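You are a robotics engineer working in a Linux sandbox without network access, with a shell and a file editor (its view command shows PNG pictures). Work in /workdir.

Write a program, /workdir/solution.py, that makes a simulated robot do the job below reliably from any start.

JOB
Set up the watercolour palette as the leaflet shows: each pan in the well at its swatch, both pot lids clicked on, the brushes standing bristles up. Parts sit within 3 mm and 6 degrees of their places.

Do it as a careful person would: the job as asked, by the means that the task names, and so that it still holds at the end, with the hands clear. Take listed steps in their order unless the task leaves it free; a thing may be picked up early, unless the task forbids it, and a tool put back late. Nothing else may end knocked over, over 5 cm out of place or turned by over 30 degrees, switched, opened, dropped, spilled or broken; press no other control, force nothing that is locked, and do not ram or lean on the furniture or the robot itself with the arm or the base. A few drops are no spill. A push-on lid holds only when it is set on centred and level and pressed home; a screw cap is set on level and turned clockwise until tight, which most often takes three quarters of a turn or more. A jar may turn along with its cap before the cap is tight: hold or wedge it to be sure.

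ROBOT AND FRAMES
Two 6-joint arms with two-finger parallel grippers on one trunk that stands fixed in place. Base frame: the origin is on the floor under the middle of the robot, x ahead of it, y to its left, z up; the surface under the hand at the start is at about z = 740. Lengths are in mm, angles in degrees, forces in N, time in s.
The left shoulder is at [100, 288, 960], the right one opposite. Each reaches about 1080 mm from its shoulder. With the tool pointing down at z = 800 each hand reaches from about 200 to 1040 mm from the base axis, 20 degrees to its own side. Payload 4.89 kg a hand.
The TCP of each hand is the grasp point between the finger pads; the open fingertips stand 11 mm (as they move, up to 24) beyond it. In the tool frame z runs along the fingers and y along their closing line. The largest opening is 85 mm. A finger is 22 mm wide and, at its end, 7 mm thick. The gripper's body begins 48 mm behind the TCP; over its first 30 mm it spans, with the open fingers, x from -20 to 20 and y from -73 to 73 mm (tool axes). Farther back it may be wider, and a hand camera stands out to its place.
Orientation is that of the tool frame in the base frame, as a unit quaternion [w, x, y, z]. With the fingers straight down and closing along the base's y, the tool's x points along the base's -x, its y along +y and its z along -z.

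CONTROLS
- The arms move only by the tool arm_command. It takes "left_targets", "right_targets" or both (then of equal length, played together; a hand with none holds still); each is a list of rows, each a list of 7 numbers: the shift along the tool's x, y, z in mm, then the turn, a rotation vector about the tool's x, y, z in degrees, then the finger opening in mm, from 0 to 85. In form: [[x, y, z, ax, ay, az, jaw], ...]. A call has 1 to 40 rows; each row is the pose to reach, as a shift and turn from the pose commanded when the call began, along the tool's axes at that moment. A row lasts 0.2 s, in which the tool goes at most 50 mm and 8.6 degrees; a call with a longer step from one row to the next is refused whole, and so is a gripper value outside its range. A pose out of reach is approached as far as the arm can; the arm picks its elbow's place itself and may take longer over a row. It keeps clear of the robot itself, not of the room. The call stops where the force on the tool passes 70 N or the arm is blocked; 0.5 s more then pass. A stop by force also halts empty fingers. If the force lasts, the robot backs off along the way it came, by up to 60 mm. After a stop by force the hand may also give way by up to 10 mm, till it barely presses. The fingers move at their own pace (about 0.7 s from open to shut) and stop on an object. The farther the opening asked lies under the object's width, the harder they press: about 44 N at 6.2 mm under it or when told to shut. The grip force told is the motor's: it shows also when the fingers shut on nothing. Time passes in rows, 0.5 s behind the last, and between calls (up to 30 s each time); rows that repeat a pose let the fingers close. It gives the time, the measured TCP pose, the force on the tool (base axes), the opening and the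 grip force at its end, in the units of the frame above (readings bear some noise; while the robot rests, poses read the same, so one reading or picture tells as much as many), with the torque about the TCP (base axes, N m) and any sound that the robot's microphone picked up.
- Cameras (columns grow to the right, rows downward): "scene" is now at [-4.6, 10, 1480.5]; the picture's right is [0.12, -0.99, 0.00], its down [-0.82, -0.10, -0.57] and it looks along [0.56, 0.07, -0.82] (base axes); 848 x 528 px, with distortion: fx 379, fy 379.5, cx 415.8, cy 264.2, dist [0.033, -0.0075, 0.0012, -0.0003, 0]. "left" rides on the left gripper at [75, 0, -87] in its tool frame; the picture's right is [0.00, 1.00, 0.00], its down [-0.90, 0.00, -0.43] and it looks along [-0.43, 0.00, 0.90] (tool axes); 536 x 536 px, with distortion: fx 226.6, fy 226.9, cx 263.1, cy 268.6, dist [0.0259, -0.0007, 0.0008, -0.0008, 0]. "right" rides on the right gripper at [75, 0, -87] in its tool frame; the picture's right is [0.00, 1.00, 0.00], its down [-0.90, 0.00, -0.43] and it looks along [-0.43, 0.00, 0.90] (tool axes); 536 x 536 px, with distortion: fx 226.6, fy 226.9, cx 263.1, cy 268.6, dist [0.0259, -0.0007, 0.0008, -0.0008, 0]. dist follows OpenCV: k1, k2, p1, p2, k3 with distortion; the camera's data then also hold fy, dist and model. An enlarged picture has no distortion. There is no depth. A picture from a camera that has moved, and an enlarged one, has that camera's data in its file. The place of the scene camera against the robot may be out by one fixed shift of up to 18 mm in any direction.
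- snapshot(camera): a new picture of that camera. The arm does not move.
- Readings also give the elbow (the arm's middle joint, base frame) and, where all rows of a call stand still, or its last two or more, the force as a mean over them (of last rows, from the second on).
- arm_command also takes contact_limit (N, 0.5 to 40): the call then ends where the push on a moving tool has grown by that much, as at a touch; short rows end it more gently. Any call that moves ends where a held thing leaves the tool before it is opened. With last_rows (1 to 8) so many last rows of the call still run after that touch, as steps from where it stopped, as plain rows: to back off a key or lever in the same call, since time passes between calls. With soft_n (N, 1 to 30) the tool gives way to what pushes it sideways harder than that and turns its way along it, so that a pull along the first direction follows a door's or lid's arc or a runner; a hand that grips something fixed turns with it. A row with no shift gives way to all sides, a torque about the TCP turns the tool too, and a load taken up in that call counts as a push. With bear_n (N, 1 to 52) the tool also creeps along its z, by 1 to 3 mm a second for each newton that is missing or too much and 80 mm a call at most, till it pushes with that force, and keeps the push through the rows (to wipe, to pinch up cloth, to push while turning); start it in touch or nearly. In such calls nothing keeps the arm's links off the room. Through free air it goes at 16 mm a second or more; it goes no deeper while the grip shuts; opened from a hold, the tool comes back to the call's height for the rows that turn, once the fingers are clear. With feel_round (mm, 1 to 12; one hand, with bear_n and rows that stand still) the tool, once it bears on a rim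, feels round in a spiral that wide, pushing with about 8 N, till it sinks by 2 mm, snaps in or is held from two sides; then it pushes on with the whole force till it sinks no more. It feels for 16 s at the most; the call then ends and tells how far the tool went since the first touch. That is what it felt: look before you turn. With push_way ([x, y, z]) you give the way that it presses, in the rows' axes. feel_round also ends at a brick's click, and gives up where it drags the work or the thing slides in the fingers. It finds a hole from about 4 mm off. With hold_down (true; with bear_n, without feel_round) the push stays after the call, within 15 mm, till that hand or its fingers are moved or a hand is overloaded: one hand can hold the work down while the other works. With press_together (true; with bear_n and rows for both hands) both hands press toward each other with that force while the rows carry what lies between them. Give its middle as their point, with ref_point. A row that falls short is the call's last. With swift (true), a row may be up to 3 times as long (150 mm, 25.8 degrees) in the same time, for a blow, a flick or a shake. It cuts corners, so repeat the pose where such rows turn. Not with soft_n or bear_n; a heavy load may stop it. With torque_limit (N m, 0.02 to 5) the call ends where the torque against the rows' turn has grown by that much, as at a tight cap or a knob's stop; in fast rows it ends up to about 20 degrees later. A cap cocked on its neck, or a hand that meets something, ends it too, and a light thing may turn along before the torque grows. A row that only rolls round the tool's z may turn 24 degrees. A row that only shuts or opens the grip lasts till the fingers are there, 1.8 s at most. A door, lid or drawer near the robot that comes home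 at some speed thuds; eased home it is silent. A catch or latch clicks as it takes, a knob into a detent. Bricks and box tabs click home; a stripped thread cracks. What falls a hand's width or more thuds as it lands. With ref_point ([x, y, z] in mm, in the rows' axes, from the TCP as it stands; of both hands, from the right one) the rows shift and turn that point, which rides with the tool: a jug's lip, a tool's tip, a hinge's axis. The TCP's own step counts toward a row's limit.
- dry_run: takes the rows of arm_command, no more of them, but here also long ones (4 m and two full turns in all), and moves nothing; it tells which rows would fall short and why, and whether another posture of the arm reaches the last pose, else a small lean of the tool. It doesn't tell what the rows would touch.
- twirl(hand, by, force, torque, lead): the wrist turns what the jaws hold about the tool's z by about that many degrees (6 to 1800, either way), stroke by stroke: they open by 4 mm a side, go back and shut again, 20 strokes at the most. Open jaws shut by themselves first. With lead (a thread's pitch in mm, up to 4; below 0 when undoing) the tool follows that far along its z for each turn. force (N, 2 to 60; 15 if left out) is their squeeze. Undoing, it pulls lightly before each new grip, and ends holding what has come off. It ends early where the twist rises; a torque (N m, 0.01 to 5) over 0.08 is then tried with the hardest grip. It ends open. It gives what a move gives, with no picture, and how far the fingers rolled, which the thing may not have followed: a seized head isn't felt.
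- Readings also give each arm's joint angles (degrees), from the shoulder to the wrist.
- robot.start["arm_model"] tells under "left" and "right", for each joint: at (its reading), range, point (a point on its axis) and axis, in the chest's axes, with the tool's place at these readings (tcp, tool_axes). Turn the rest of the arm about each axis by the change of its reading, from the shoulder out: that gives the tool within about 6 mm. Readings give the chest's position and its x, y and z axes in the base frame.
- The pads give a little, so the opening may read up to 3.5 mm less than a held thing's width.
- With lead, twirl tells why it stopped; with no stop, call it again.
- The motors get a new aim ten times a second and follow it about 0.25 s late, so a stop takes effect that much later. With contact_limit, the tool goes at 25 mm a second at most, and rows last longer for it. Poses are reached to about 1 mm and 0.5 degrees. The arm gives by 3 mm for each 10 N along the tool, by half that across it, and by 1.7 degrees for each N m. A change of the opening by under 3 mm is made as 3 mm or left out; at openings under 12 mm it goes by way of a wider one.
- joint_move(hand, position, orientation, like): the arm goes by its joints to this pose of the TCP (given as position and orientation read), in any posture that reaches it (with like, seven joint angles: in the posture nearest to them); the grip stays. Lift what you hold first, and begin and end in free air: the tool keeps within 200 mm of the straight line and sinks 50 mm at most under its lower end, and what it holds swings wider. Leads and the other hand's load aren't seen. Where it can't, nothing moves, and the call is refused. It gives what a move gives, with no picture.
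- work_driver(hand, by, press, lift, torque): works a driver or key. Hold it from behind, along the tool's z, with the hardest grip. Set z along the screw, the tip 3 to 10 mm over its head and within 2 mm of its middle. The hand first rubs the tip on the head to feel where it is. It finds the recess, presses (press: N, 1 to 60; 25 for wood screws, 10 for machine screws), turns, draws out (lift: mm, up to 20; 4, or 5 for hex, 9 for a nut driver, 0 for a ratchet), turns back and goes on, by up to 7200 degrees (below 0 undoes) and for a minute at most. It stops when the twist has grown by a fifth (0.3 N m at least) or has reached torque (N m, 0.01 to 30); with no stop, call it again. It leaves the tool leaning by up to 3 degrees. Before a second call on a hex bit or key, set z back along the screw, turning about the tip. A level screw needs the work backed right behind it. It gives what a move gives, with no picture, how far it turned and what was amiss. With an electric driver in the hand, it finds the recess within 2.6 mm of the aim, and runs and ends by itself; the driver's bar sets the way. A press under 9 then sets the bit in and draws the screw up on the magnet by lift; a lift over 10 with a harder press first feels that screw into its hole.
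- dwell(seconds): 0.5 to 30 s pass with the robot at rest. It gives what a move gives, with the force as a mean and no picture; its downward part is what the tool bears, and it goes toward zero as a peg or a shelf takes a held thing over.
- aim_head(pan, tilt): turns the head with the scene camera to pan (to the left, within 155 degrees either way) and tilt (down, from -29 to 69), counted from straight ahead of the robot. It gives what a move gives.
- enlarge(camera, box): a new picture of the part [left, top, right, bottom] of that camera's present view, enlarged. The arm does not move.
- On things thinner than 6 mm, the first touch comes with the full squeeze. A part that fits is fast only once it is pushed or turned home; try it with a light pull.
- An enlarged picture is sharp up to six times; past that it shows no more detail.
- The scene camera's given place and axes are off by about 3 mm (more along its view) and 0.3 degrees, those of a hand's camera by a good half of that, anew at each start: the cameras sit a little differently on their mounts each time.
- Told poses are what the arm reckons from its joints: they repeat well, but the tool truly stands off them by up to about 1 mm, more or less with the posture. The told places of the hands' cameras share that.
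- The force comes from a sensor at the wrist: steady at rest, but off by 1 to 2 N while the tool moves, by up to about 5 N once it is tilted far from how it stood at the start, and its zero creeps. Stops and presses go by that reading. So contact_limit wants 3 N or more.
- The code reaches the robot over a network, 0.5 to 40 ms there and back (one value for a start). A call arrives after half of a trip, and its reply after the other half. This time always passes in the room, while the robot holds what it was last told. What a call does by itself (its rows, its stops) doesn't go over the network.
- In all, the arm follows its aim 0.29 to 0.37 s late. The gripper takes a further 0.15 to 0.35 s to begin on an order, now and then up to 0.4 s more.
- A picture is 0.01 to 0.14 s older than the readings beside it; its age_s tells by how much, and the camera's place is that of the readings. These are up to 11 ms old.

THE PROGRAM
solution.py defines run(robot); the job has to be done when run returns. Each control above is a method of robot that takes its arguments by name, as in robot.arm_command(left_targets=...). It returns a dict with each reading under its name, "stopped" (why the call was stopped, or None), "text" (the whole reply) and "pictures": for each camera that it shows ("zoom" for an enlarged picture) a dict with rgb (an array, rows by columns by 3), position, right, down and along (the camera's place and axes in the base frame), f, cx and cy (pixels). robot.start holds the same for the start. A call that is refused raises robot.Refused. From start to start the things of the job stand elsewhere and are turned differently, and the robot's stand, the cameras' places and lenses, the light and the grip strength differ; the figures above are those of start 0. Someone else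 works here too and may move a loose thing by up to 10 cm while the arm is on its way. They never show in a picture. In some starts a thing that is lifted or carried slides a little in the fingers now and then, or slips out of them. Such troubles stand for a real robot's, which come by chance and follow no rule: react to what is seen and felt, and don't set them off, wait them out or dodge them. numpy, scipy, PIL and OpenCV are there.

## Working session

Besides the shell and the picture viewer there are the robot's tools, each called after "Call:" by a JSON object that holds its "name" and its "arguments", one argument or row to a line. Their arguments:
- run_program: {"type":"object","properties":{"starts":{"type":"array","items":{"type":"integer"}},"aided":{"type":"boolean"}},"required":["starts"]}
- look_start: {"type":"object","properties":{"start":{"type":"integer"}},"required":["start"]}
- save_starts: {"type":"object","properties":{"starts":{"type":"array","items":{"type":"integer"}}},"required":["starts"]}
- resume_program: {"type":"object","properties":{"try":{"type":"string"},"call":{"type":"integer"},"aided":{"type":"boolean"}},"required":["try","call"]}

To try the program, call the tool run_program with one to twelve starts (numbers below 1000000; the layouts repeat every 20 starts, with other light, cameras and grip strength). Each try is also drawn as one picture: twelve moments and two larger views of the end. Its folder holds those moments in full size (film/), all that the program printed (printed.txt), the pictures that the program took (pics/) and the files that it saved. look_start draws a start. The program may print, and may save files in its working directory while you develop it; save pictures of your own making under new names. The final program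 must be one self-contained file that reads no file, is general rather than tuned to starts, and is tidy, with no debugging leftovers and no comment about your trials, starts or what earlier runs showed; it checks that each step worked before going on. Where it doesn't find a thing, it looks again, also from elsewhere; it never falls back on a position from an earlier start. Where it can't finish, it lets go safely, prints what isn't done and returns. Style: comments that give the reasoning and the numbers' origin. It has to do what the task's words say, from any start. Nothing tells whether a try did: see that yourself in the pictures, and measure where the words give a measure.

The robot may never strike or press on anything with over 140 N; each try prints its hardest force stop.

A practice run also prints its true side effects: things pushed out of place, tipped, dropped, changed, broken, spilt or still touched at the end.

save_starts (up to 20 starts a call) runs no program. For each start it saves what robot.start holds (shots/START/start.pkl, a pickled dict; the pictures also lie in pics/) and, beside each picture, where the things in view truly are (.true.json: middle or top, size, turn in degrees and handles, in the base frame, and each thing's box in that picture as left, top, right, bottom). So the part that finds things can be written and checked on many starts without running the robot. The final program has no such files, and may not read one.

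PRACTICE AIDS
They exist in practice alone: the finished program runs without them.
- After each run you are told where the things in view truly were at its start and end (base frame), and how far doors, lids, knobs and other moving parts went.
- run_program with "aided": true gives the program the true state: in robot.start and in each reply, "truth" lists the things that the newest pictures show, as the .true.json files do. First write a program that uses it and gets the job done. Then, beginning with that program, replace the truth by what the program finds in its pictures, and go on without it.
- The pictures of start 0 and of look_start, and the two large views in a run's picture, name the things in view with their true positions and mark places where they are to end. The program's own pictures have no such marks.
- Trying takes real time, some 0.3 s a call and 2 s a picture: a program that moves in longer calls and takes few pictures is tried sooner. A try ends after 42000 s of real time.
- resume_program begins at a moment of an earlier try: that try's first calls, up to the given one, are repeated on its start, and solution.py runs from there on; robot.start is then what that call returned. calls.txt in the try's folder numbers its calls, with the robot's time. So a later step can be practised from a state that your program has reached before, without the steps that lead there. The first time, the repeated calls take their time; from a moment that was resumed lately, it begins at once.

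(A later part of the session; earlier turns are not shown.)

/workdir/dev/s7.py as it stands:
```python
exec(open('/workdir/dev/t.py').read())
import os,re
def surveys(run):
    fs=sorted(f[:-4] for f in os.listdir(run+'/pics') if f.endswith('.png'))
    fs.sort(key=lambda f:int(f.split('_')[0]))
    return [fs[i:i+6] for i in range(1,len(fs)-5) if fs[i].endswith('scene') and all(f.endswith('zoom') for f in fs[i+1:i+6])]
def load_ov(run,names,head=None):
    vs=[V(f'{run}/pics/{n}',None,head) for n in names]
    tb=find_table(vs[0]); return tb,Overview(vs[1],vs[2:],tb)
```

View /workdir/v/a.png

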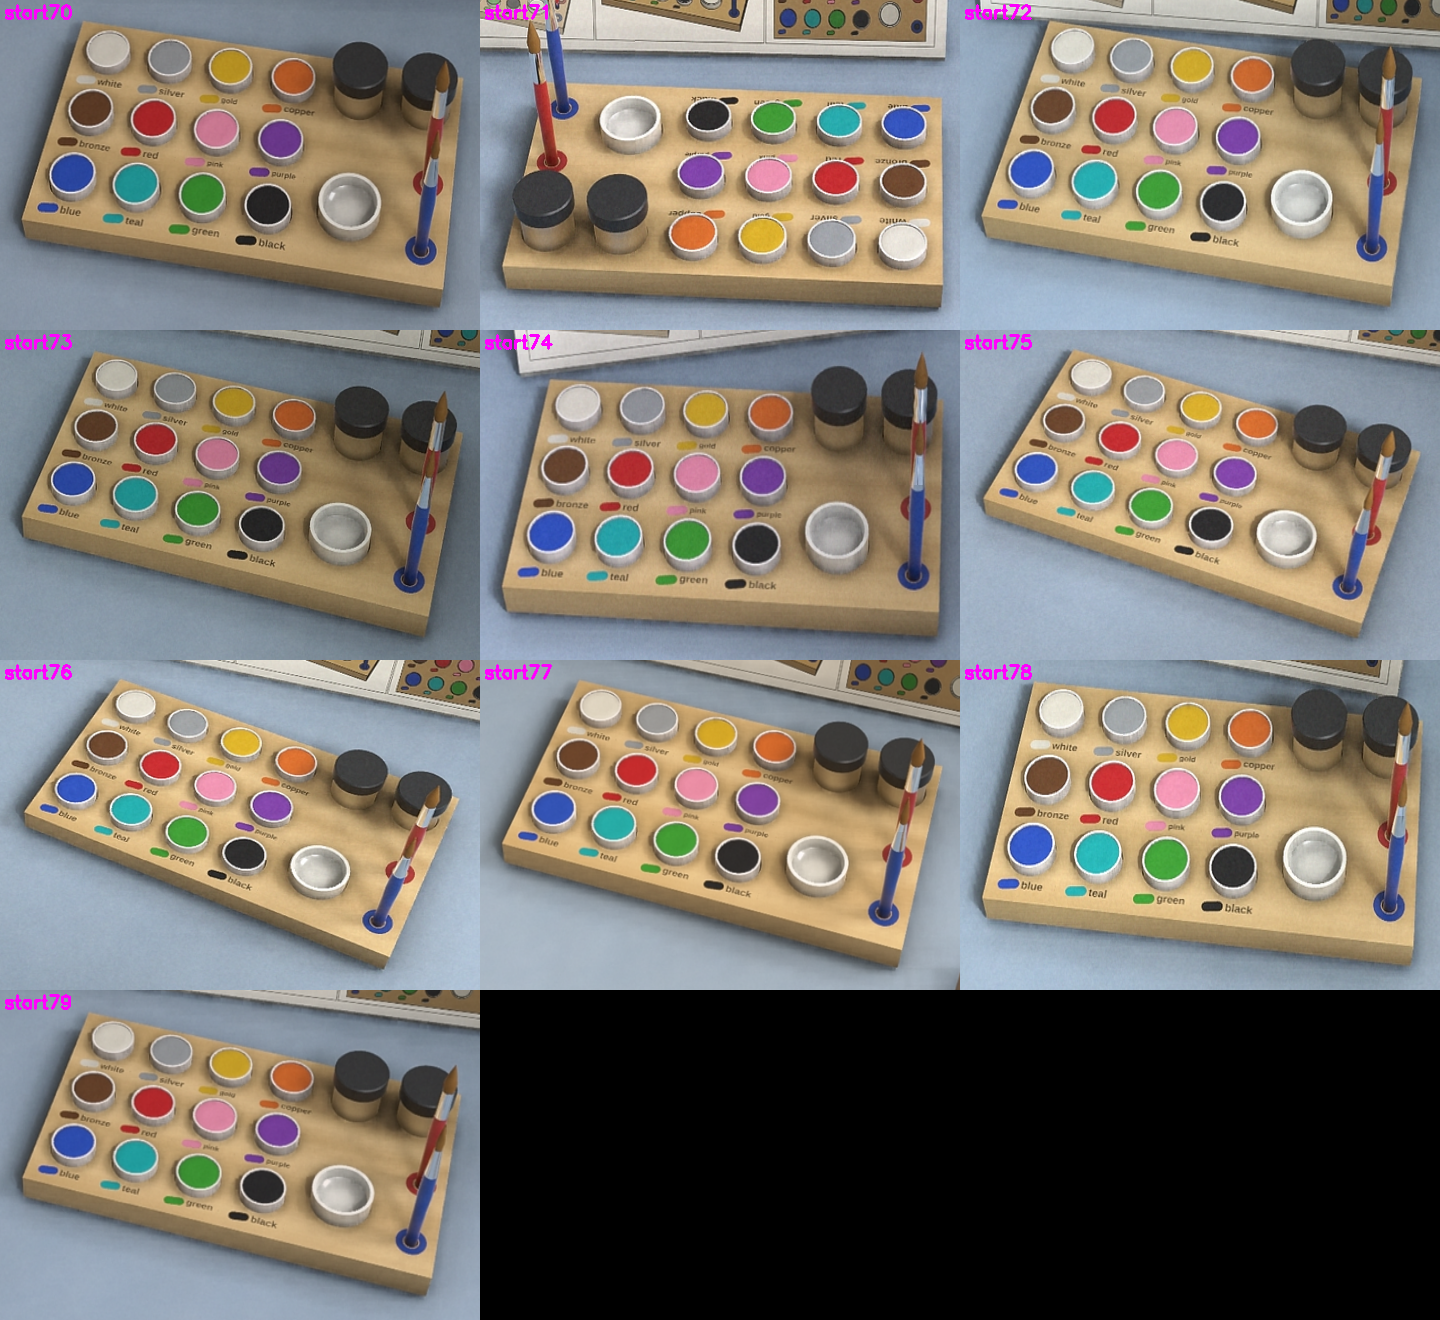

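Call:
{"name": "run_program", "arguments": {
  "starts": [1000,20411,3362,48753,5904,61235,7786,89017,9128,104569]
}}

```text
start 1000: the program ran to its end; ended at 699 s after 531 calls; force stops 0; side effects: none; picture: runs/044_start1000/film.png
truly, at the start (base frame, mm): wooden palette middle [594.0, 126.0, 751.0], turned -85.0 degrees; deep white pan middle [378.0, 334.0, 746.0], turned 24.0 degrees; deep silver pan middle [440.0, 198.0, 746.0], turned -91.0 degrees; deep gold pan middle [442.0, 349.0, 746.0], turned -179.0 degrees; deep copper pan middle [641.0, 349.0, 746.0], turned -64.0 degrees; deep bronze pan middle [455.0, 118.0, 746.0], turned -148.0 degrees; deep red pan middle [405.0, 474.0, 746.0], turned 173.0 degrees; deep pink pan middle [444.0, 292.0, 746.0], turned -66.0 degrees; deep purple pan middle [563.0, 369.0, 746.0], turned 27.0 degrees; deep blue pan middle [371.0, 114.0, 746.0], turned -92.0 degrees; deep teal pan middle [495.0, 354.0, 746.0], turned -78.0 degrees; deep green pan middle [437.0, 415.0, 746.0], turned 167.0 degrees; deep black pan middle [561.0, 461.0, 746.0], turned -6.0 degrees; steel water pot middle [667.0, -95.0, 757.0], turned -68.0 degrees; steel water pot middle [447.0, -9.0, 757.0], turned -67.0 degrees; mixing dish middle [371.0, 235.0, 748.0], turned 149.0 degrees
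truly, at the end (base frame, mm): wooden palette middle [594.0, 126.0, 751.0], turned -85.0 degrees; deep white pan middle [640.0, 253.0, 763.0], turned -24.0 degrees; deep silver pan middle [644.0, 205.0, 763.0], turned -140.0 degrees; deep gold pan middle [649.0, 157.0, 763.0], turned -155.0 degrees; deep copper pan middle [653.0, 110.0, 763.0], turned -149.0 degrees; deep bronze pan middle [586.0, 247.0, 763.0], turned -135.0 degrees; deep red pan middle [591.0, 200.0, 763.0], turned 64.0 degrees; deep pink pan middle [596.0, 152.0, 763.0], turned -113.0 degrees; deep purple pan middle [600.0, 104.0, 763.0], turned -37.0 degrees; deep blue pan middle [533.0, 243.0, 763.0], turned -79.0 degrees; deep teal pan middle [537.0, 195.0, 763.0], turned -138.0 degrees; deep green pan middle [542.0, 147.0, 763.0], turned 82.0 degrees; deep black pan middle [546.0, 99.0, 763.0], turned -5.0 degrees; steel water pot middle [659.0, 8.0, 774.0], turned -66.0 degrees; steel water pot middle [654.0, 58.0, 774.0], turned -92.0 degrees; mixing dish middle [561.0, 45.0, 765.0], turned 126.0 degrees
white pan: it is not where it was seen
outer pot: the left arm was stopped: stopped in row 8 (left hand): the held thing left the tool; the commanded pose is now the measured one
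The palette is set up.

start 20411: the program ran to its end; ended at 675 s after 509 calls; force stops 0; side effects: none; picture: runs/044_start20411/film.png
truly, at the start (base frame, mm): wooden palette middle [759.0, 177.0, 751.0], turned 95.0 degrees; deep white pan middle [670.0, 454.0, 746.0], turned 145.0 degrees; deep silver pan middle [555.0, 161.0, 746.0], turned -68.0 degrees; deep gold pan middle [525.0, 418.0, 746.0], turned 126.0 degrees; deep copper pan middle [780.0, 376.0, 746.0], turned 4.0 degrees; deep bronze pan middle [625.0, 225.0, 746.0], turned -77.0 degrees; deep red pan middle [757.0, 485.0, 746.0], turned -92.0 degrees; deep pink pan middle [524.0, 252.0, 746.0], turned 116.0 degrees; deep purple pan middle [834.0, 381.0, 746.0], turned -73.0 degrees; deep blue pan middle [598.0, 89.0, 746.0], turned -108.0 degrees; deep teal pan middle [595.0, 356.0, 746.0], turned -71.0 degrees; deep green pan middle [594.0, 476.0, 746.0], turned 57.0 degrees; deep black pan middle [735.0, 429.0, 746.0], turned 4.0 degrees; steel water pot middle [908.0, -94.0, 757.0], turned 167.0 degrees; steel water pot middle [722.0, -80.0, 757.0], turned -122.0 degrees; mixing dish middle [792.0, -24.0, 748.0], turned 178.0 degrees
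truly, at the end (base frame, mm): wooden palette middle [759.0, 177.0, 751.0], turned 95.0 degrees; deep white pan middle [712.0, 50.0, 763.0], turned 97.0 degrees; deep silver pan middle [707.0, 98.0, 763.0], turned -30.0 degrees; deep gold pan middle [703.0, 146.0, 763.0], turned 80.0 degrees; deep copper pan middle [699.0, 194.0, 763.0], turned 28.0 degrees; deep bronze pan middle [765.0, 55.0, 763.0], turned -78.0 degrees; deep red pan middle [761.0, 103.0, 763.0], turned -93.0 degrees; deep pink pan middle [757.0, 151.0, 763.0], turned 68.0 degrees; deep purple pan middle [753.0, 198.0, 763.0], turned -146.0 degrees; deep blue pan middle [819.0, 59.0, 763.0], turned -95.0 degrees; deep teal pan middle [815.0, 108.0, 763.0], turned -130.0 degrees; deep green pan middle [811.0, 155.0, 763.0], turned 53.0 degrees; deep black pan middle [806.0, 203.0, 763.0], turned -57.0 degrees; steel water pot middle [695.0, 296.0, 774.0], turned -109.0 degrees; steel water pot middle [698.0, 245.0, 774.0], turned -158.0 degrees; mixing dish middle [793.0, 258.0, 765.0], turned 178.0 degrees
silver pan: it is not where it was seen
gold pan: the left arm was stopped: stopped in row 16 (left hand): the held thing left the tool; the commanded pose is now the measured one
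The palette is set up.

start 3362: the program ran to its end; ended at 754 s after 568 calls; force stops 0; side effects: none; picture: runs/044_start3362/film.png
truly, at the start (base frame, mm): wooden palette middle [664.0, 122.0, 751.0], turned -87.0 degrees; deep white pan middle [518.0, 378.0, 746.0], turned -155.0 degrees; deep silver pan middle [493.0, 182.0, 746.0], turned -134.0 degrees; deep gold pan middle [420.0, 366.0, 746.0], turned -52.0 degrees; deep copper pan middle [805.0, 330.0, 746.0], turned -95.0 degrees; deep bronze pan middle [420.0, 19.0, 746.0], turned -24.0 degrees; deep red pan middle [628.0, 448.0, 746.0], turned -82.0 degrees; deep pink pan middle [457.0, 266.0, 746.0], turned -38.0 degrees; deep purple pan middle [612.0, 329.0, 746.0], turned -167.0 degrees; deep blue pan middle [478.0, 118.0, 746.0], turned 155.0 degrees; deep teal pan middle [526.0, 275.0, 746.0], turned 47.0 degrees; deep green pan middle [471.0, 474.0, 746.0], turned 28.0 degrees; deep black pan middle [843.0, 395.0, 746.0], turned -3.0 degrees; steel water pot middle [649.0, -73.0, 757.0], turned -84.0 degrees; steel water pot middle [558.0, -117.0, 757.0], turned -24.0 degrees; mixing dish middle [470.0, -138.0, 748.0], turned -84.0 degrees
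truly, at the end (base frame, mm): wooden palette middle [664.0, 122.0, 751.0], turned -87.0 degrees; deep white pan middle [716.0, 247.0, 763.0], turned -169.0 degrees; deep silver pan middle [719.0, 200.0, 763.0], turned -84.0 degrees; deep gold pan middle [722.0, 151.0, 763.0], turned -135.0 degrees; deep copper pan middle [724.0, 104.0, 763.0], turned -83.0 degrees; deep bronze pan middle [662.0, 245.0, 763.0], turned -71.0 degrees; deep red pan middle [664.0, 197.0, 763.0], turned 158.0 degrees; deep pink pan middle [667.0, 149.0, 763.0], turned -86.0 degrees; deep purple pan middle [669.0, 100.0, 763.0], turned 144.0 degrees; deep blue pan middle [609.0, 242.0, 763.0], turned 167.0 degrees; deep teal pan middle [611.0, 194.0, 763.0], turned -2.0 degrees; deep green pan middle [613.0, 146.0, 763.0], turned 29.0 degrees; deep black pan middle [615.0, 98.0, 763.0], turned -99.0 degrees; steel water pot middle [722.0, 53.0, 774.0], turned -80.0 degrees; steel water pot middle [725.0, 1.0, 774.0], turned 36.0 degrees; mixing dish middle [628.0, 43.0, 765.0], turned -35.0 degrees
red brush: it does not sit right
The palette is set up.

start 48753: the program ran to its end; ended at 678 s after 508 calls; force stops 0; side effects: none; picture: runs/044_start48753/film.png
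truly, at the start (base frame, mm): wooden palette middle [740.0, 173.0, 751.0], turned -90.0 degrees; deep white pan middle [659.0, 494.0, 746.0], turned -57.0 degrees; deep silver pan middle [588.0, 243.0, 746.0], turned -135.0 degrees; deep gold pan middle [578.0, 393.0, 746.0], turned 42.0 degrees; deep copper pan middle [813.0, 391.0, 746.0], turned -87.0 degrees; deep bronze pan middle [600.0, 15.0, 746.0], turned -77.0 degrees; deep red pan middle [798.0, 489.0, 746.0], turned -149.0 degrees; deep pink pan middle [550.0, 307.0, 746.0], turned -28.0 degrees; deep purple pan middle [717.0, 388.0, 746.0], turned -19.0 degrees; deep blue pan middle [575.0, 178.0, 746.0], turned 110.0 degrees; deep teal pan middle [655.0, 383.0, 746.0], turned -118.0 degrees; deep green pan middle [557.0, 483.0, 746.0], turned 56.0 degrees; deep black pan middle [888.0, 494.0, 746.0], turned 68.0 degrees; steel water pot middle [842.0, -59.0, 757.0], turned 10.0 degrees; steel water pot middle [736.0, -16.0, 757.0], turned 3.0 degrees; mixing dish middle [508.0, -54.0, 748.0], turned 178.0 degrees
truly, at the end (base frame, mm): wooden palette middle [740.0, 173.0, 751.0], turned -90.0 degrees; deep white pan middle [798.0, 295.0, 763.0], turned -106.0 degrees; deep silver pan middle [798.0, 247.0, 763.0], turned 168.0 degrees; deep gold pan middle [798.0, 199.0, 763.0], turned 101.0 degrees; deep copper pan middle [798.0, 151.0, 763.0], turned -27.0 degrees; deep bronze pan middle [744.0, 295.0, 763.0], turned -53.0 degrees; deep red pan middle [744.0, 247.0, 763.0], turned -101.0 degrees; deep pink pan middle [744.0, 199.0, 763.0], turned 21.0 degrees; deep purple pan middle [744.0, 151.0, 763.0], turned 18.0 degrees; deep blue pan middle [690.0, 295.0, 763.0], turned 121.0 degrees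; deep teal pan middle [690.0, 247.0, 763.0], turned -82.0 degrees; deep green pan middle [691.0, 199.0, 763.0], turned 105.0 degrees; deep black pan middle [690.0, 151.0, 763.0], turned 105.0 degrees; steel water pot middle [795.0, 100.0, 774.0], turned -26.0 degrees; steel water pot middle [794.0, 50.0, 774.0], turned -12.0 degrees; mixing dish middle [700.0, 95.0, 765.0], turned 178.0 degrees
silver pan: the fingers did not close on it
The palette is set up.

start 5904: the program ran to its end; ended at 620 s after 495 calls; force stops 0; side effects: none; picture: runs/044_start5904/film.png
truly, at the start (base frame, mm): wooden palette middle [601.0, 126.0, 751.0], turned -94.0 degrees; deep white pan middle [465.0, 462.0, 746.0], turned 150.0 degrees; deep silver pan middle [431.0, 300.0, 746.0], turned 73.0 degrees; deep gold pan middle [354.0, 317.0, 746.0], turned -152.0 degrees; deep copper pan middle [634.0, 354.0, 746.0], turned -97.0 degrees; deep bronze pan middle [369.0, 162.0, 746.0], turned -127.0 degrees; deep red pan middle [606.0, 483.0, 746.0], turned -8.0 degrees; deep pink pan middle [460.0, 168.0, 746.0], turned -20.0 degrees; deep purple pan middle [458.0, 238.0, 746.0], turned -114.0 degrees; deep blue pan middle [444.0, 92.0, 746.0], turned -62.0 degrees; deep teal pan middle [574.0, 387.0, 746.0], turned -126.0 degrees; deep green pan middle [412.0, 400.0, 746.0], turned 133.0 degrees; deep black pan middle [706.0, 446.0, 746.0], turned 44.0 degrees; steel water pot middle [625.0, -86.0, 757.0], turned 84.0 degrees; steel water pot middle [533.0, -92.0, 757.0], turned -89.0 degrees; mixing dish middle [401.0, -37.0, 748.0], turned 61.0 degrees
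truly, at the end (base frame, mm): wooden palette middle [601.0, 126.0, 751.0], turned -94.0 degrees; deep white pan middle [669.0, 243.0, 763.0], turned 78.0 degrees; deep silver pan middle [665.0, 195.0, 763.0], turned 12.0 degrees; deep gold pan middle [661.0, 148.0, 763.0], turned -93.0 degrees; deep copper pan middle [657.0, 100.0, 763.0], turned -49.0 degrees; deep bronze pan middle [615.0, 248.0, 763.0], turned -114.0 degrees; deep red pan middle [611.0, 200.0, 763.0], turned -140.0 degrees; deep pink pan middle [607.0, 151.0, 763.0], turned -20.0 degrees; deep purple pan middle [603.0, 103.0, 763.0], turned -53.0 degrees; deep blue pan middle [561.0, 251.0, 763.0], turned -51.0 degrees; deep teal pan middle [557.0, 204.0, 763.0], turned -89.0 degrees; deep green pan middle [553.0, 156.0, 763.0], turned 157.0 degrees; deep black pan middle [549.0, 108.0, 763.0], turned 176.0 degrees; steel water pot middle [646.0, -2.0, 774.0], turned 120.0 degrees; steel water pot middle [649.0, 49.0, 774.0], turned -65.0 degrees; mixing dish middle [555.0, 51.0, 765.0], turned 85.0 degrees
The palette is set up.

start 61235: the program ran to its end; ended at 661 s after 510 calls; force stops 0; side effects: none; picture: runs/044_start61235/film.png
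truly, at the start (base frame, mm): wooden palette middle [577.0, 179.0, 751.0], turned -93.0 degrees; deep white pan middle [540.0, 550.0, 746.0], turned -117.0 degrees; deep silver pan middle [360.0, 267.0, 746.0], turned 171.0 degrees; deep gold pan middle [370.0, 402.0, 746.0], turned -41.0 degrees; deep copper pan middle [676.0, 387.0, 746.0], turned -93.0 degrees; deep bronze pan middle [407.0, 93.0, 746.0], turned 81.0 degrees; deep red pan middle [564.0, 484.0, 746.0], turned -66.0 degrees; deep pink pan middle [438.0, 228.0, 746.0], turned -162.0 degrees; deep purple pan middle [436.0, 305.0, 746.0], turned 96.0 degrees; deep blue pan middle [365.0, 150.0, 746.0], turned -149.0 degrees; deep teal pan middle [518.0, 387.0, 746.0], turned -78.0 degrees; deep green pan middle [396.0, 493.0, 746.0], turned 116.0 degrees; deep black pan middle [578.0, 423.0, 746.0], turned 57.0 degrees; steel water pot middle [666.0, -30.0, 757.0], turned 0.0 degrees; steel water pot middle [555.0, -48.0, 757.0], turned 103.0 degrees; mixing dish middle [409.0, -22.0, 748.0], turned 179.0 degrees
truly, at the end (base frame, mm): wooden palette middle [577.0, 179.0, 751.0], turned -93.0 degrees; deep white pan middle [642.0, 298.0, 763.0], turned 171.0 degrees; deep silver pan middle [639.0, 249.0, 763.0], turned -117.0 degrees; deep gold pan middle [637.0, 202.0, 763.0], turned 8.0 degrees; deep copper pan middle [634.0, 154.0, 763.0], turned -32.0 degrees; deep bronze pan middle [589.0, 301.0, 763.0], turned 103.0 degrees; deep red pan middle [586.0, 253.0, 763.0], turned 174.0 degrees; deep pink pan middle [583.0, 205.0, 763.0], turned -103.0 degrees; deep purple pan middle [580.0, 157.0, 763.0], turned 145.0 degrees; deep blue pan middle [534.0, 304.0, 763.0], turned -124.0 degrees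; deep teal pan middle [531.0, 256.0, 763.0], turned -42.0 degrees; deep green pan middle [530.0, 208.0, 763.0], turned 129.0 degrees; deep black pan middle [526.0, 159.0, 763.0], turned 93.0 degrees; steel water pot middle [625.0, 52.0, 774.0], turned 36.0 degrees; steel water pot middle [627.0, 103.0, 774.0], turned 139.0 degrees; mixing dish middle [533.0, 103.0, 765.0], turned -138.0 degrees
dish: the left arm was stopped: stopped in row 11 (left hand): the held thing left the tool; the commanded pose is now the measured one
The palette is set up.

start 7786: the program ran to its end; ended at 657 s after 513 calls; force stops 0; side effects: none; picture: runs/044_start7786/film.png
truly, at the start (base frame, mm): wooden palette middle [708.0, 99.0, 751.0], turned -89.0 degrees; deep white pan middle [671.0, 393.0, 746.0], turned -115.0 degrees; deep silver pan middle [521.0, 205.0, 746.0], turned -161.0 degrees; deep gold pan middle [538.0, 375.0, 746.0], turned -108.0 degrees; deep copper pan middle [836.0, 243.0, 746.0], turned -94.0 degrees; deep bronze pan middle [518.0, -20.0, 746.0], turned 42.0 degrees; deep red pan middle [750.0, 513.0, 746.0], turned -64.0 degrees; deep pink pan middle [543.0, 264.0, 746.0], turned 160.0 degrees; deep purple pan middle [776.0, 297.0, 746.0], turned -55.0 degrees; deep blue pan middle [518.0, 122.0, 746.0], turned -21.0 degrees; deep teal pan middle [648.0, 298.0, 746.0], turned 118.0 degrees; deep green pan middle [629.0, 484.0, 746.0], turned -131.0 degrees; deep black pan middle [854.0, 441.0, 746.0], turned -42.0 degrees; steel water pot middle [849.0, -63.0, 757.0], turned -69.0 degrees; steel water pot middle [772.0, -93.0, 757.0], turned -97.0 degrees; mixing dish middle [816.0, -230.0, 748.0], turned 76.0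 degrees
truly, at the end (base frame, mm): wooden palette middle [708.0, 99.0, 751.0], turned -89.0 degrees; deep white pan middle [764.0, 222.0, 763.0], turned -163.0 degrees; deep silver pan middle [764.0, 174.0, 763.0], turned -114.0 degrees; deep gold pan middle [766.0, 126.0, 763.0], turned 169.0 degrees; deep copper pan middle [766.0, 78.0, 763.0], turned -166.0 degrees; deep bronze pan middle [710.0, 220.0, 763.0], turned 68.0 degrees; deep red pan middle [710.0, 172.0, 763.0], turned -90.0 degrees; deep pink pan middle [711.0, 124.0, 763.0], turned 111.0 degrees; deep purple pan middle [713.0, 76.0, 763.0], turned -149.0 degrees; deep blue pan middle [655.0, 219.0, 763.0], turned -7.0 degrees; deep teal pan middle [656.0, 172.0, 763.0], turned 118.0 degrees; deep green pan middle [657.0, 123.0, 763.0], turned -131.0 degrees; deep black pan middle [658.0, 75.0, 763.0], turned -17.0 degrees; steel water pot middle [763.0, 26.0, 774.0], turned -20.0 degrees; steel water pot middle [765.0, -24.0, 774.0], turned -97.0 degrees; mixing dish middle [670.0, 20.0, 765.0], turned 148.0 degrees
teal pan: it is not where it was seen
The palette is set up.

start 89017: the program ran to its end; ended at 639 s after 516 calls; force stops 0; side effects: none; picture: runs/044_start89017/film.png
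truly, at the start (base frame, mm): wooden palette middle [643.0, 103.0, 751.0], turned -94.0 degrees; deep white pan middle [502.0, 405.0, 746.0], turned -73.0 degrees; deep silver pan middle [506.0, 149.0, 746.0], turned 38.0 degrees; deep gold pan middle [435.0, 326.0, 746.0], turned 67.0 degrees; deep copper pan middle [729.0, 331.0, 746.0], turned -61.0 degrees; deep bronze pan middle [469.0, 3.0, 746.0], turned 49.0 degrees; deep red pan middle [587.0, 422.0, 746.0], turned -179.0 degrees; deep pink pan middle [488.0, 210.0, 746.0], turned 17.0 degrees; deep purple pan middle [635.0, 296.0, 746.0], turned -85.0 degrees; deep blue pan middle [437.0, 143.0, 746.0], turned 87.0 degrees; deep teal pan middle [499.0, 300.0, 746.0], turned -89.0 degrees; deep green pan middle [418.0, 426.0, 746.0], turned 23.0 degrees; deep black pan middle [761.0, 429.0, 746.0], turned -173.0 degrees; steel water pot middle [737.0, -96.0, 757.0], turned -113.0 degrees; steel water pot middle [610.0, -93.0, 757.0], turned -86.0 degrees; mixing dish middle [498.0, -210.0, 748.0], turned 171.0 degrees
truly, at the end (base frame, mm): wooden palette middle [643.0, 103.0, 751.0], turned -94.0 degrees; deep white pan middle [710.0, 221.0, 763.0], turned -109.0 degrees; deep silver pan middle [706.0, 173.0, 763.0], turned -10.0 degrees; deep gold pan middle [703.0, 125.0, 763.0], turned -5.0 degrees; deep copper pan middle [699.0, 76.0, 763.0], turned -133.0 degrees; deep bronze pan middle [656.0, 225.0, 763.0], turned 72.0 degrees; deep red pan middle [652.0, 177.0, 763.0], turned 49.0 degrees; deep pink pan middle [649.0, 130.0, 763.0], turned 18.0 degrees; deep purple pan middle [645.0, 81.0, 763.0], turned -108.0 degrees; deep blue pan middle [602.0, 229.0, 763.0], turned 99.0 degrees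; deep teal pan middle [598.0, 182.0, 763.0], turned -41.0 degrees; deep green pan middle [595.0, 133.0, 763.0], turned -73.0 degrees; deep black pan middle [591.0, 86.0, 763.0], turned 79.0 degrees; steel water pot middle [687.0, -24.0, 774.0], turned -53.0 degrees; steel water pot middle [691.0, 27.0, 774.0], turned -74.0 degrees; mixing dish middle [597.0, 28.0, 765.0], turned 162.0 degrees
dish: the right arm was stopped: stopped in row 5 (right hand): the held thing left the tool; the commanded pose is now the measured one
The palette is set up.

start 9128: the program ran to its end; ended at 624 s after 494 calls; force stops 0; side effects: none; picture: runs/044_start9128/film.png
truly, at the start (base frame, mm): wooden palette middle [641.0, 118.0, 751.0], turned -89.0 degrees; deep white pan middle [663.0, 403.0, 746.0], turned 18.0 degrees; deep silver pan middle [381.0, 281.0, 746.0], turned 65.0 degrees; deep gold pan middle [491.0, 410.0, 746.0], turned -104.0 degrees; deep copper pan middle [719.0, 313.0, 746.0], turned -65.0 degrees; deep bronze pan middle [496.0, 29.0, 746.0], turned 98.0 degrees; deep red pan middle [552.0, 485.0, 746.0], turned 56.0 degrees; deep pink pan middle [439.0, 156.0, 746.0], turned -96.0 degrees; deep purple pan middle [615.0, 319.0, 746.0], turned -118.0 degrees; deep blue pan middle [499.0, 113.0, 746.0], turned -33.0 degrees; deep teal pan middle [464.0, 313.0, 746.0], turned 26.0 degrees; deep green pan middle [435.0, 490.0, 746.0], turned -12.0 degrees; deep black pan middle [773.0, 436.0, 746.0], turned 8.0 degrees; steel water pot middle [708.0, -92.0, 757.0], turned -38.0 degrees; steel water pot middle [620.0, -93.0, 757.0], turned 133.0 degrees; mixing dish middle [412.0, -212.0, 748.0], turned -63.0 degrees
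truly, at the end (base frame, mm): wooden palette middle [641.0, 118.0, 751.0], turned -89.0 degrees; deep white pan middle [697.0, 240.0, 763.0], turned -30.0 degrees; deep silver pan middle [698.0, 193.0, 763.0], turned -7.0 degrees; deep gold pan middle [699.0, 145.0, 763.0], turned -56.0 degrees; deep copper pan middle [699.0, 97.0, 763.0], turned -42.0 degrees; deep bronze pan middle [643.0, 239.0, 763.0], turned 108.0 degrees; deep red pan middle [644.0, 192.0, 763.0], turned 45.0 degrees; deep pink pan middle [644.0, 144.0, 763.0], turned -120.0 degrees; deep purple pan middle [645.0, 96.0, 763.0], turned -166.0 degrees; deep blue pan middle [589.0, 239.0, 763.0], turned -21.0 degrees; deep teal pan middle [590.0, 191.0, 763.0], turned -22.0 degrees; deep green pan middle [590.0, 143.0, 763.0], turned -109.0 degrees; deep black pan middle [591.0, 95.0, 763.0], turned 20.0 degrees; steel water pot middle [696.0, -6.0, 774.0], turned 10.0 degrees; steel water pot middle [696.0, 45.0, 774.0], turned 158.0 degrees; mixing dish middle [602.0, 39.0, 765.0], turned -3.0 degrees
The palette is set up.

start 104569: the program ran to its end; ended at 773 s after 576 calls; force stops 0; side effects: none; picture: runs/044_start104569/film.png
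truly, at the start (base frame, mm): wooden palette middle [695.0, 170.0, 751.0], turned -90.0 degrees; deep white pan middle [667.0, 568.0, 746.0], turned 11.0 degrees; deep silver pan middle [556.0, 324.0, 746.0], turned -177.0 degrees; deep gold pan middle [543.0, 465.0, 746.0], turned 26.0 degrees; deep copper pan middle [822.0, 364.0, 746.0], turned 73.0 degrees; deep bronze pan middle [536.0, 163.0, 746.0], turned 90.0 degrees; deep red pan middle [769.0, 450.0, 746.0], turned 14.0 degrees; deep pink pan middle [479.0, 300.0, 746.0], turned -124.0 degrees; deep purple pan middle [703.0, 403.0, 746.0], turned 142.0 degrees; deep blue pan middle [472.0, 135.0, 746.0], turned -49.0 degrees; deep teal pan middle [632.0, 444.0, 746.0], turned -47.0 degrees; deep green pan middle [600.0, 545.0, 746.0], turned 142.0 degrees; deep black pan middle [724.0, 519.0, 746.0], turned 89.0 degrees; steel water pot middle [762.0, -41.0, 757.0], turned 11.0 degrees; steel water pot middle [695.0, -35.0, 757.0], turned -163.0 degrees; mixing dish middle [485.0, -189.0, 748.0], turned 142.0 degrees
truly, at the end (base frame, mm): wooden palette middle [696.0, 170.0, 751.0], turned -90.0 degrees; deep white pan middle [754.0, 292.0, 763.0], turned -61.0 degrees; deep silver pan middle [754.0, 244.0, 763.0], turned 158.0 degrees; deep gold pan middle [754.0, 197.0, 763.0], turned 75.0 degrees; deep copper pan middle [754.0, 148.0, 763.0], turned 50.0 degrees; deep bronze pan middle [700.0, 292.0, 763.0], turned 101.0 degrees; deep red pan middle [699.0, 245.0, 763.0], turned -70.0 degrees; deep pink pan middle [700.0, 196.0, 763.0], turned -172.0 degrees; deep purple pan middle [700.0, 148.0, 763.0], turned 179.0 degrees; deep blue pan middle [645.0, 292.0, 763.0], turned -27.0 degrees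; deep teal pan middle [646.0, 245.0, 763.0], turned -112.0 degrees; deep green pan middle [646.0, 197.0, 763.0], turned 141.0 degrees; deep black pan middle [645.0, 149.0, 763.0], turned 100.0 degrees; steel water pot middle [749.0, 47.0, 774.0], turned 83.0 degrees; steel water pot middle [750.0, 98.0, 774.0], turned 143.0 degrees; mixing dish middle [656.0, 93.0, 765.0], turned -158.0 degrees
silver pan: it is not where it was seen
teal pan: the left arm was stopped: stopped in row 11 (left hand): the held thing left the tool; the commanded pose is now the measured one
inner pot: the right arm was stopped: stopped in row 5 (right hand): the held thing left the tool; the commanded pose is now the measured one
The palette is set up.
```

```bash
cd /workdir && md5sum solution.py && wc -l solution.py && ls runs | tail -15 && python dev/ends.py runs/044_start* && ls -la v/a.png
```

```text
351702ef731fb5fa34c23e6917054982  solution.py
1965 solution.py
043_start75
043_start76
043_start77
043_start78
043_start79
044_start1000
044_start104569
044_start20411
044_start3362
044_start48753
044_start5904
044_start61235
044_start7786
044_start89017
044_start9128
-rw-r--r-- 1 agent agent 2151446 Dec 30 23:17 v/a.png
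```

View /workdir/v/a.png

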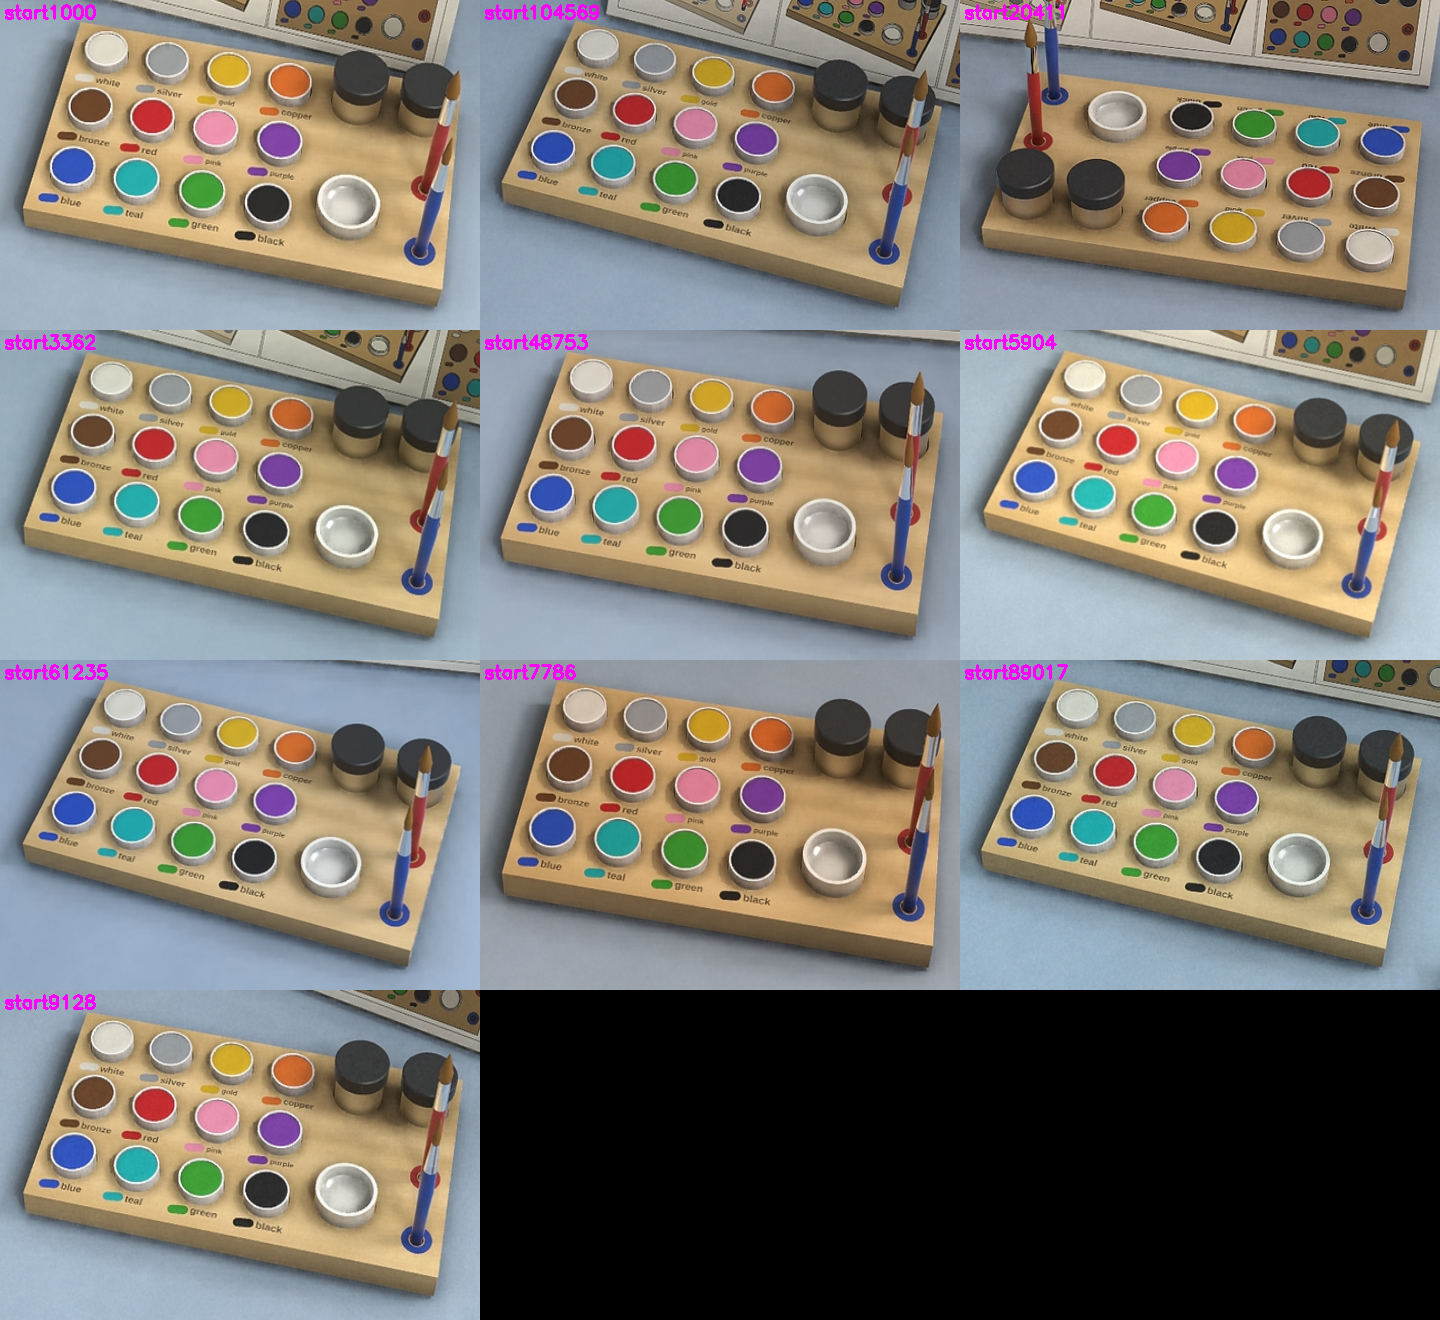

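```bash
cd /workdir && cat dev/ends.py; for d in runs/044_start*; do echo "== $d"; cat $d/printed.txt | cut -c1-220; done; ls runs/044_start3362 runs/044_start3362/film
```

```text
# the palette as the last survey of each run shows it, and the lid and brush lines of the log
exec(open('/workdir/dev/s7.py').read())
import sys
tiles=[]
for run in sys.argv[1:]:
    sv=surveys(run); views=[V(f'{run}/pics/{n}') for n in sv[-1]]
    tb=find_table(views[0]); ov=Overview(views[1],views[2:],tb)
    pal=find_palette(ov,tb,[column(s.kind,np.array(s.place)) for s in SEATS]).pose
    v=ov.whole
    uv=v.project(pal.out(box_corners((-155,-92,-22),(155,92,0)).tolist()+[(132,-8,118),(124,54,40)]))
    lo=np.maximum(uv.min(0)-6,0).astype(int); hi=(uv.max(0)+6).astype(int)
    # render from the sharper tiles, along the whole view's rays
    u,w=np.meshgrid(np.linspace(lo[0],hi[0],480),np.linspace(lo[1],hi[1],330))
    rays=np.stack([(u-v.middle[0])/v.focal[0],(w-v.middle[1])/v.focal[1],np.ones_like(u)],-1)*800
    im=ov.colours(v.frame.out(rays)).astype(np.uint8).copy()
    cv2.putText(im,run.split('_')[-1],(4,18),0,0.6,(255,0,255),2); tiles.append(im)
    if os.path.exists(run+'/log.txt'):
        L=open(run+'/log.txt').read().split('\n== '); last={}
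        for blk in L[1:]:
            name=re.match(r'(\D+) ',blk).group(1)
            c=re.findall(r'check \[(.*?)\] \[(.*?)\]',blk)
            if ('lid' in name or 'brush' in name) and c:
                off=np.array(c[-1][0].split(),float); t=np.array(c[-1][1].split(),float)
                last[name]='%s%s off %.1f z %.1f tilt %.1f'%(name,' SNAP'*('snap' in blk),np.hypot(*off[:2]),off[2],t[0])
        print(run.split('_')[-1],' | '.join(last.values()))
while len(tiles)%3: tiles.append(np.zeros_like(tiles[0]))
Image.fromarray(np.vstack([np.hstack(tiles[i:i+3]) for i in range(0,len(tiles),3)])).save('/workdir/v/a.png')
== runs/044_start1000
white pan: it is not where it was seen
outer pot: the left arm was stopped: stopped in row 8 (left hand): the held thing left the tool; the commanded pose is now the measured one
The palette is set up.
== runs/044_start104569
silver pan: it is not where it was seen
teal pan: the left arm was stopped: stopped in row 11 (left hand): the held thing left the tool; the commanded pose is now the measured one
inner pot: the right arm was stopped: stopped in row 5 (right hand): the held thing left the tool; the commanded pose is now the measured one
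The palette is set up.
== runs/044_start20411
silver pan: it is not where it was seen
gold pan: the left arm was stopped: stopped in row 16 (left hand): the held thing left the tool; the commanded pose is now the measured one
The palette is set up.
== runs/044_start3362
red brush: it does not sit right
The palette is set up.
== runs/044_start48753
silver pan: the fingers did not close on it
The palette is set up.
== runs/044_start5904
The palette is set up.
== runs/044_start61235
dish: the left arm was stopped: stopped in row 11 (left hand): the held thing left the tool; the commanded pose is now the measured one
The palette is set up.
== runs/044_start7786
teal pan: it is not where it was seen
The palette is set up.
== runs/044_start89017
dish: the right arm was stopped: stopped in row 5 (right hand): the held thing left the tool; the commanded pose is now the measured one
The palette is set up.
== runs/044_start9128
The palette is set up.
runs/044_start3362:
calls.txt
film
film.png
pics
printed.txt
solution.py

runs/044_start3362/film:
00_0s.png
01_40s.png
02_82s.png
03_133s.png
04_190s.png
05_269s.png
06_350s.png
07_425s.png
08_500s.png
09_604s.png
10_705s.png
11_754s.png
```

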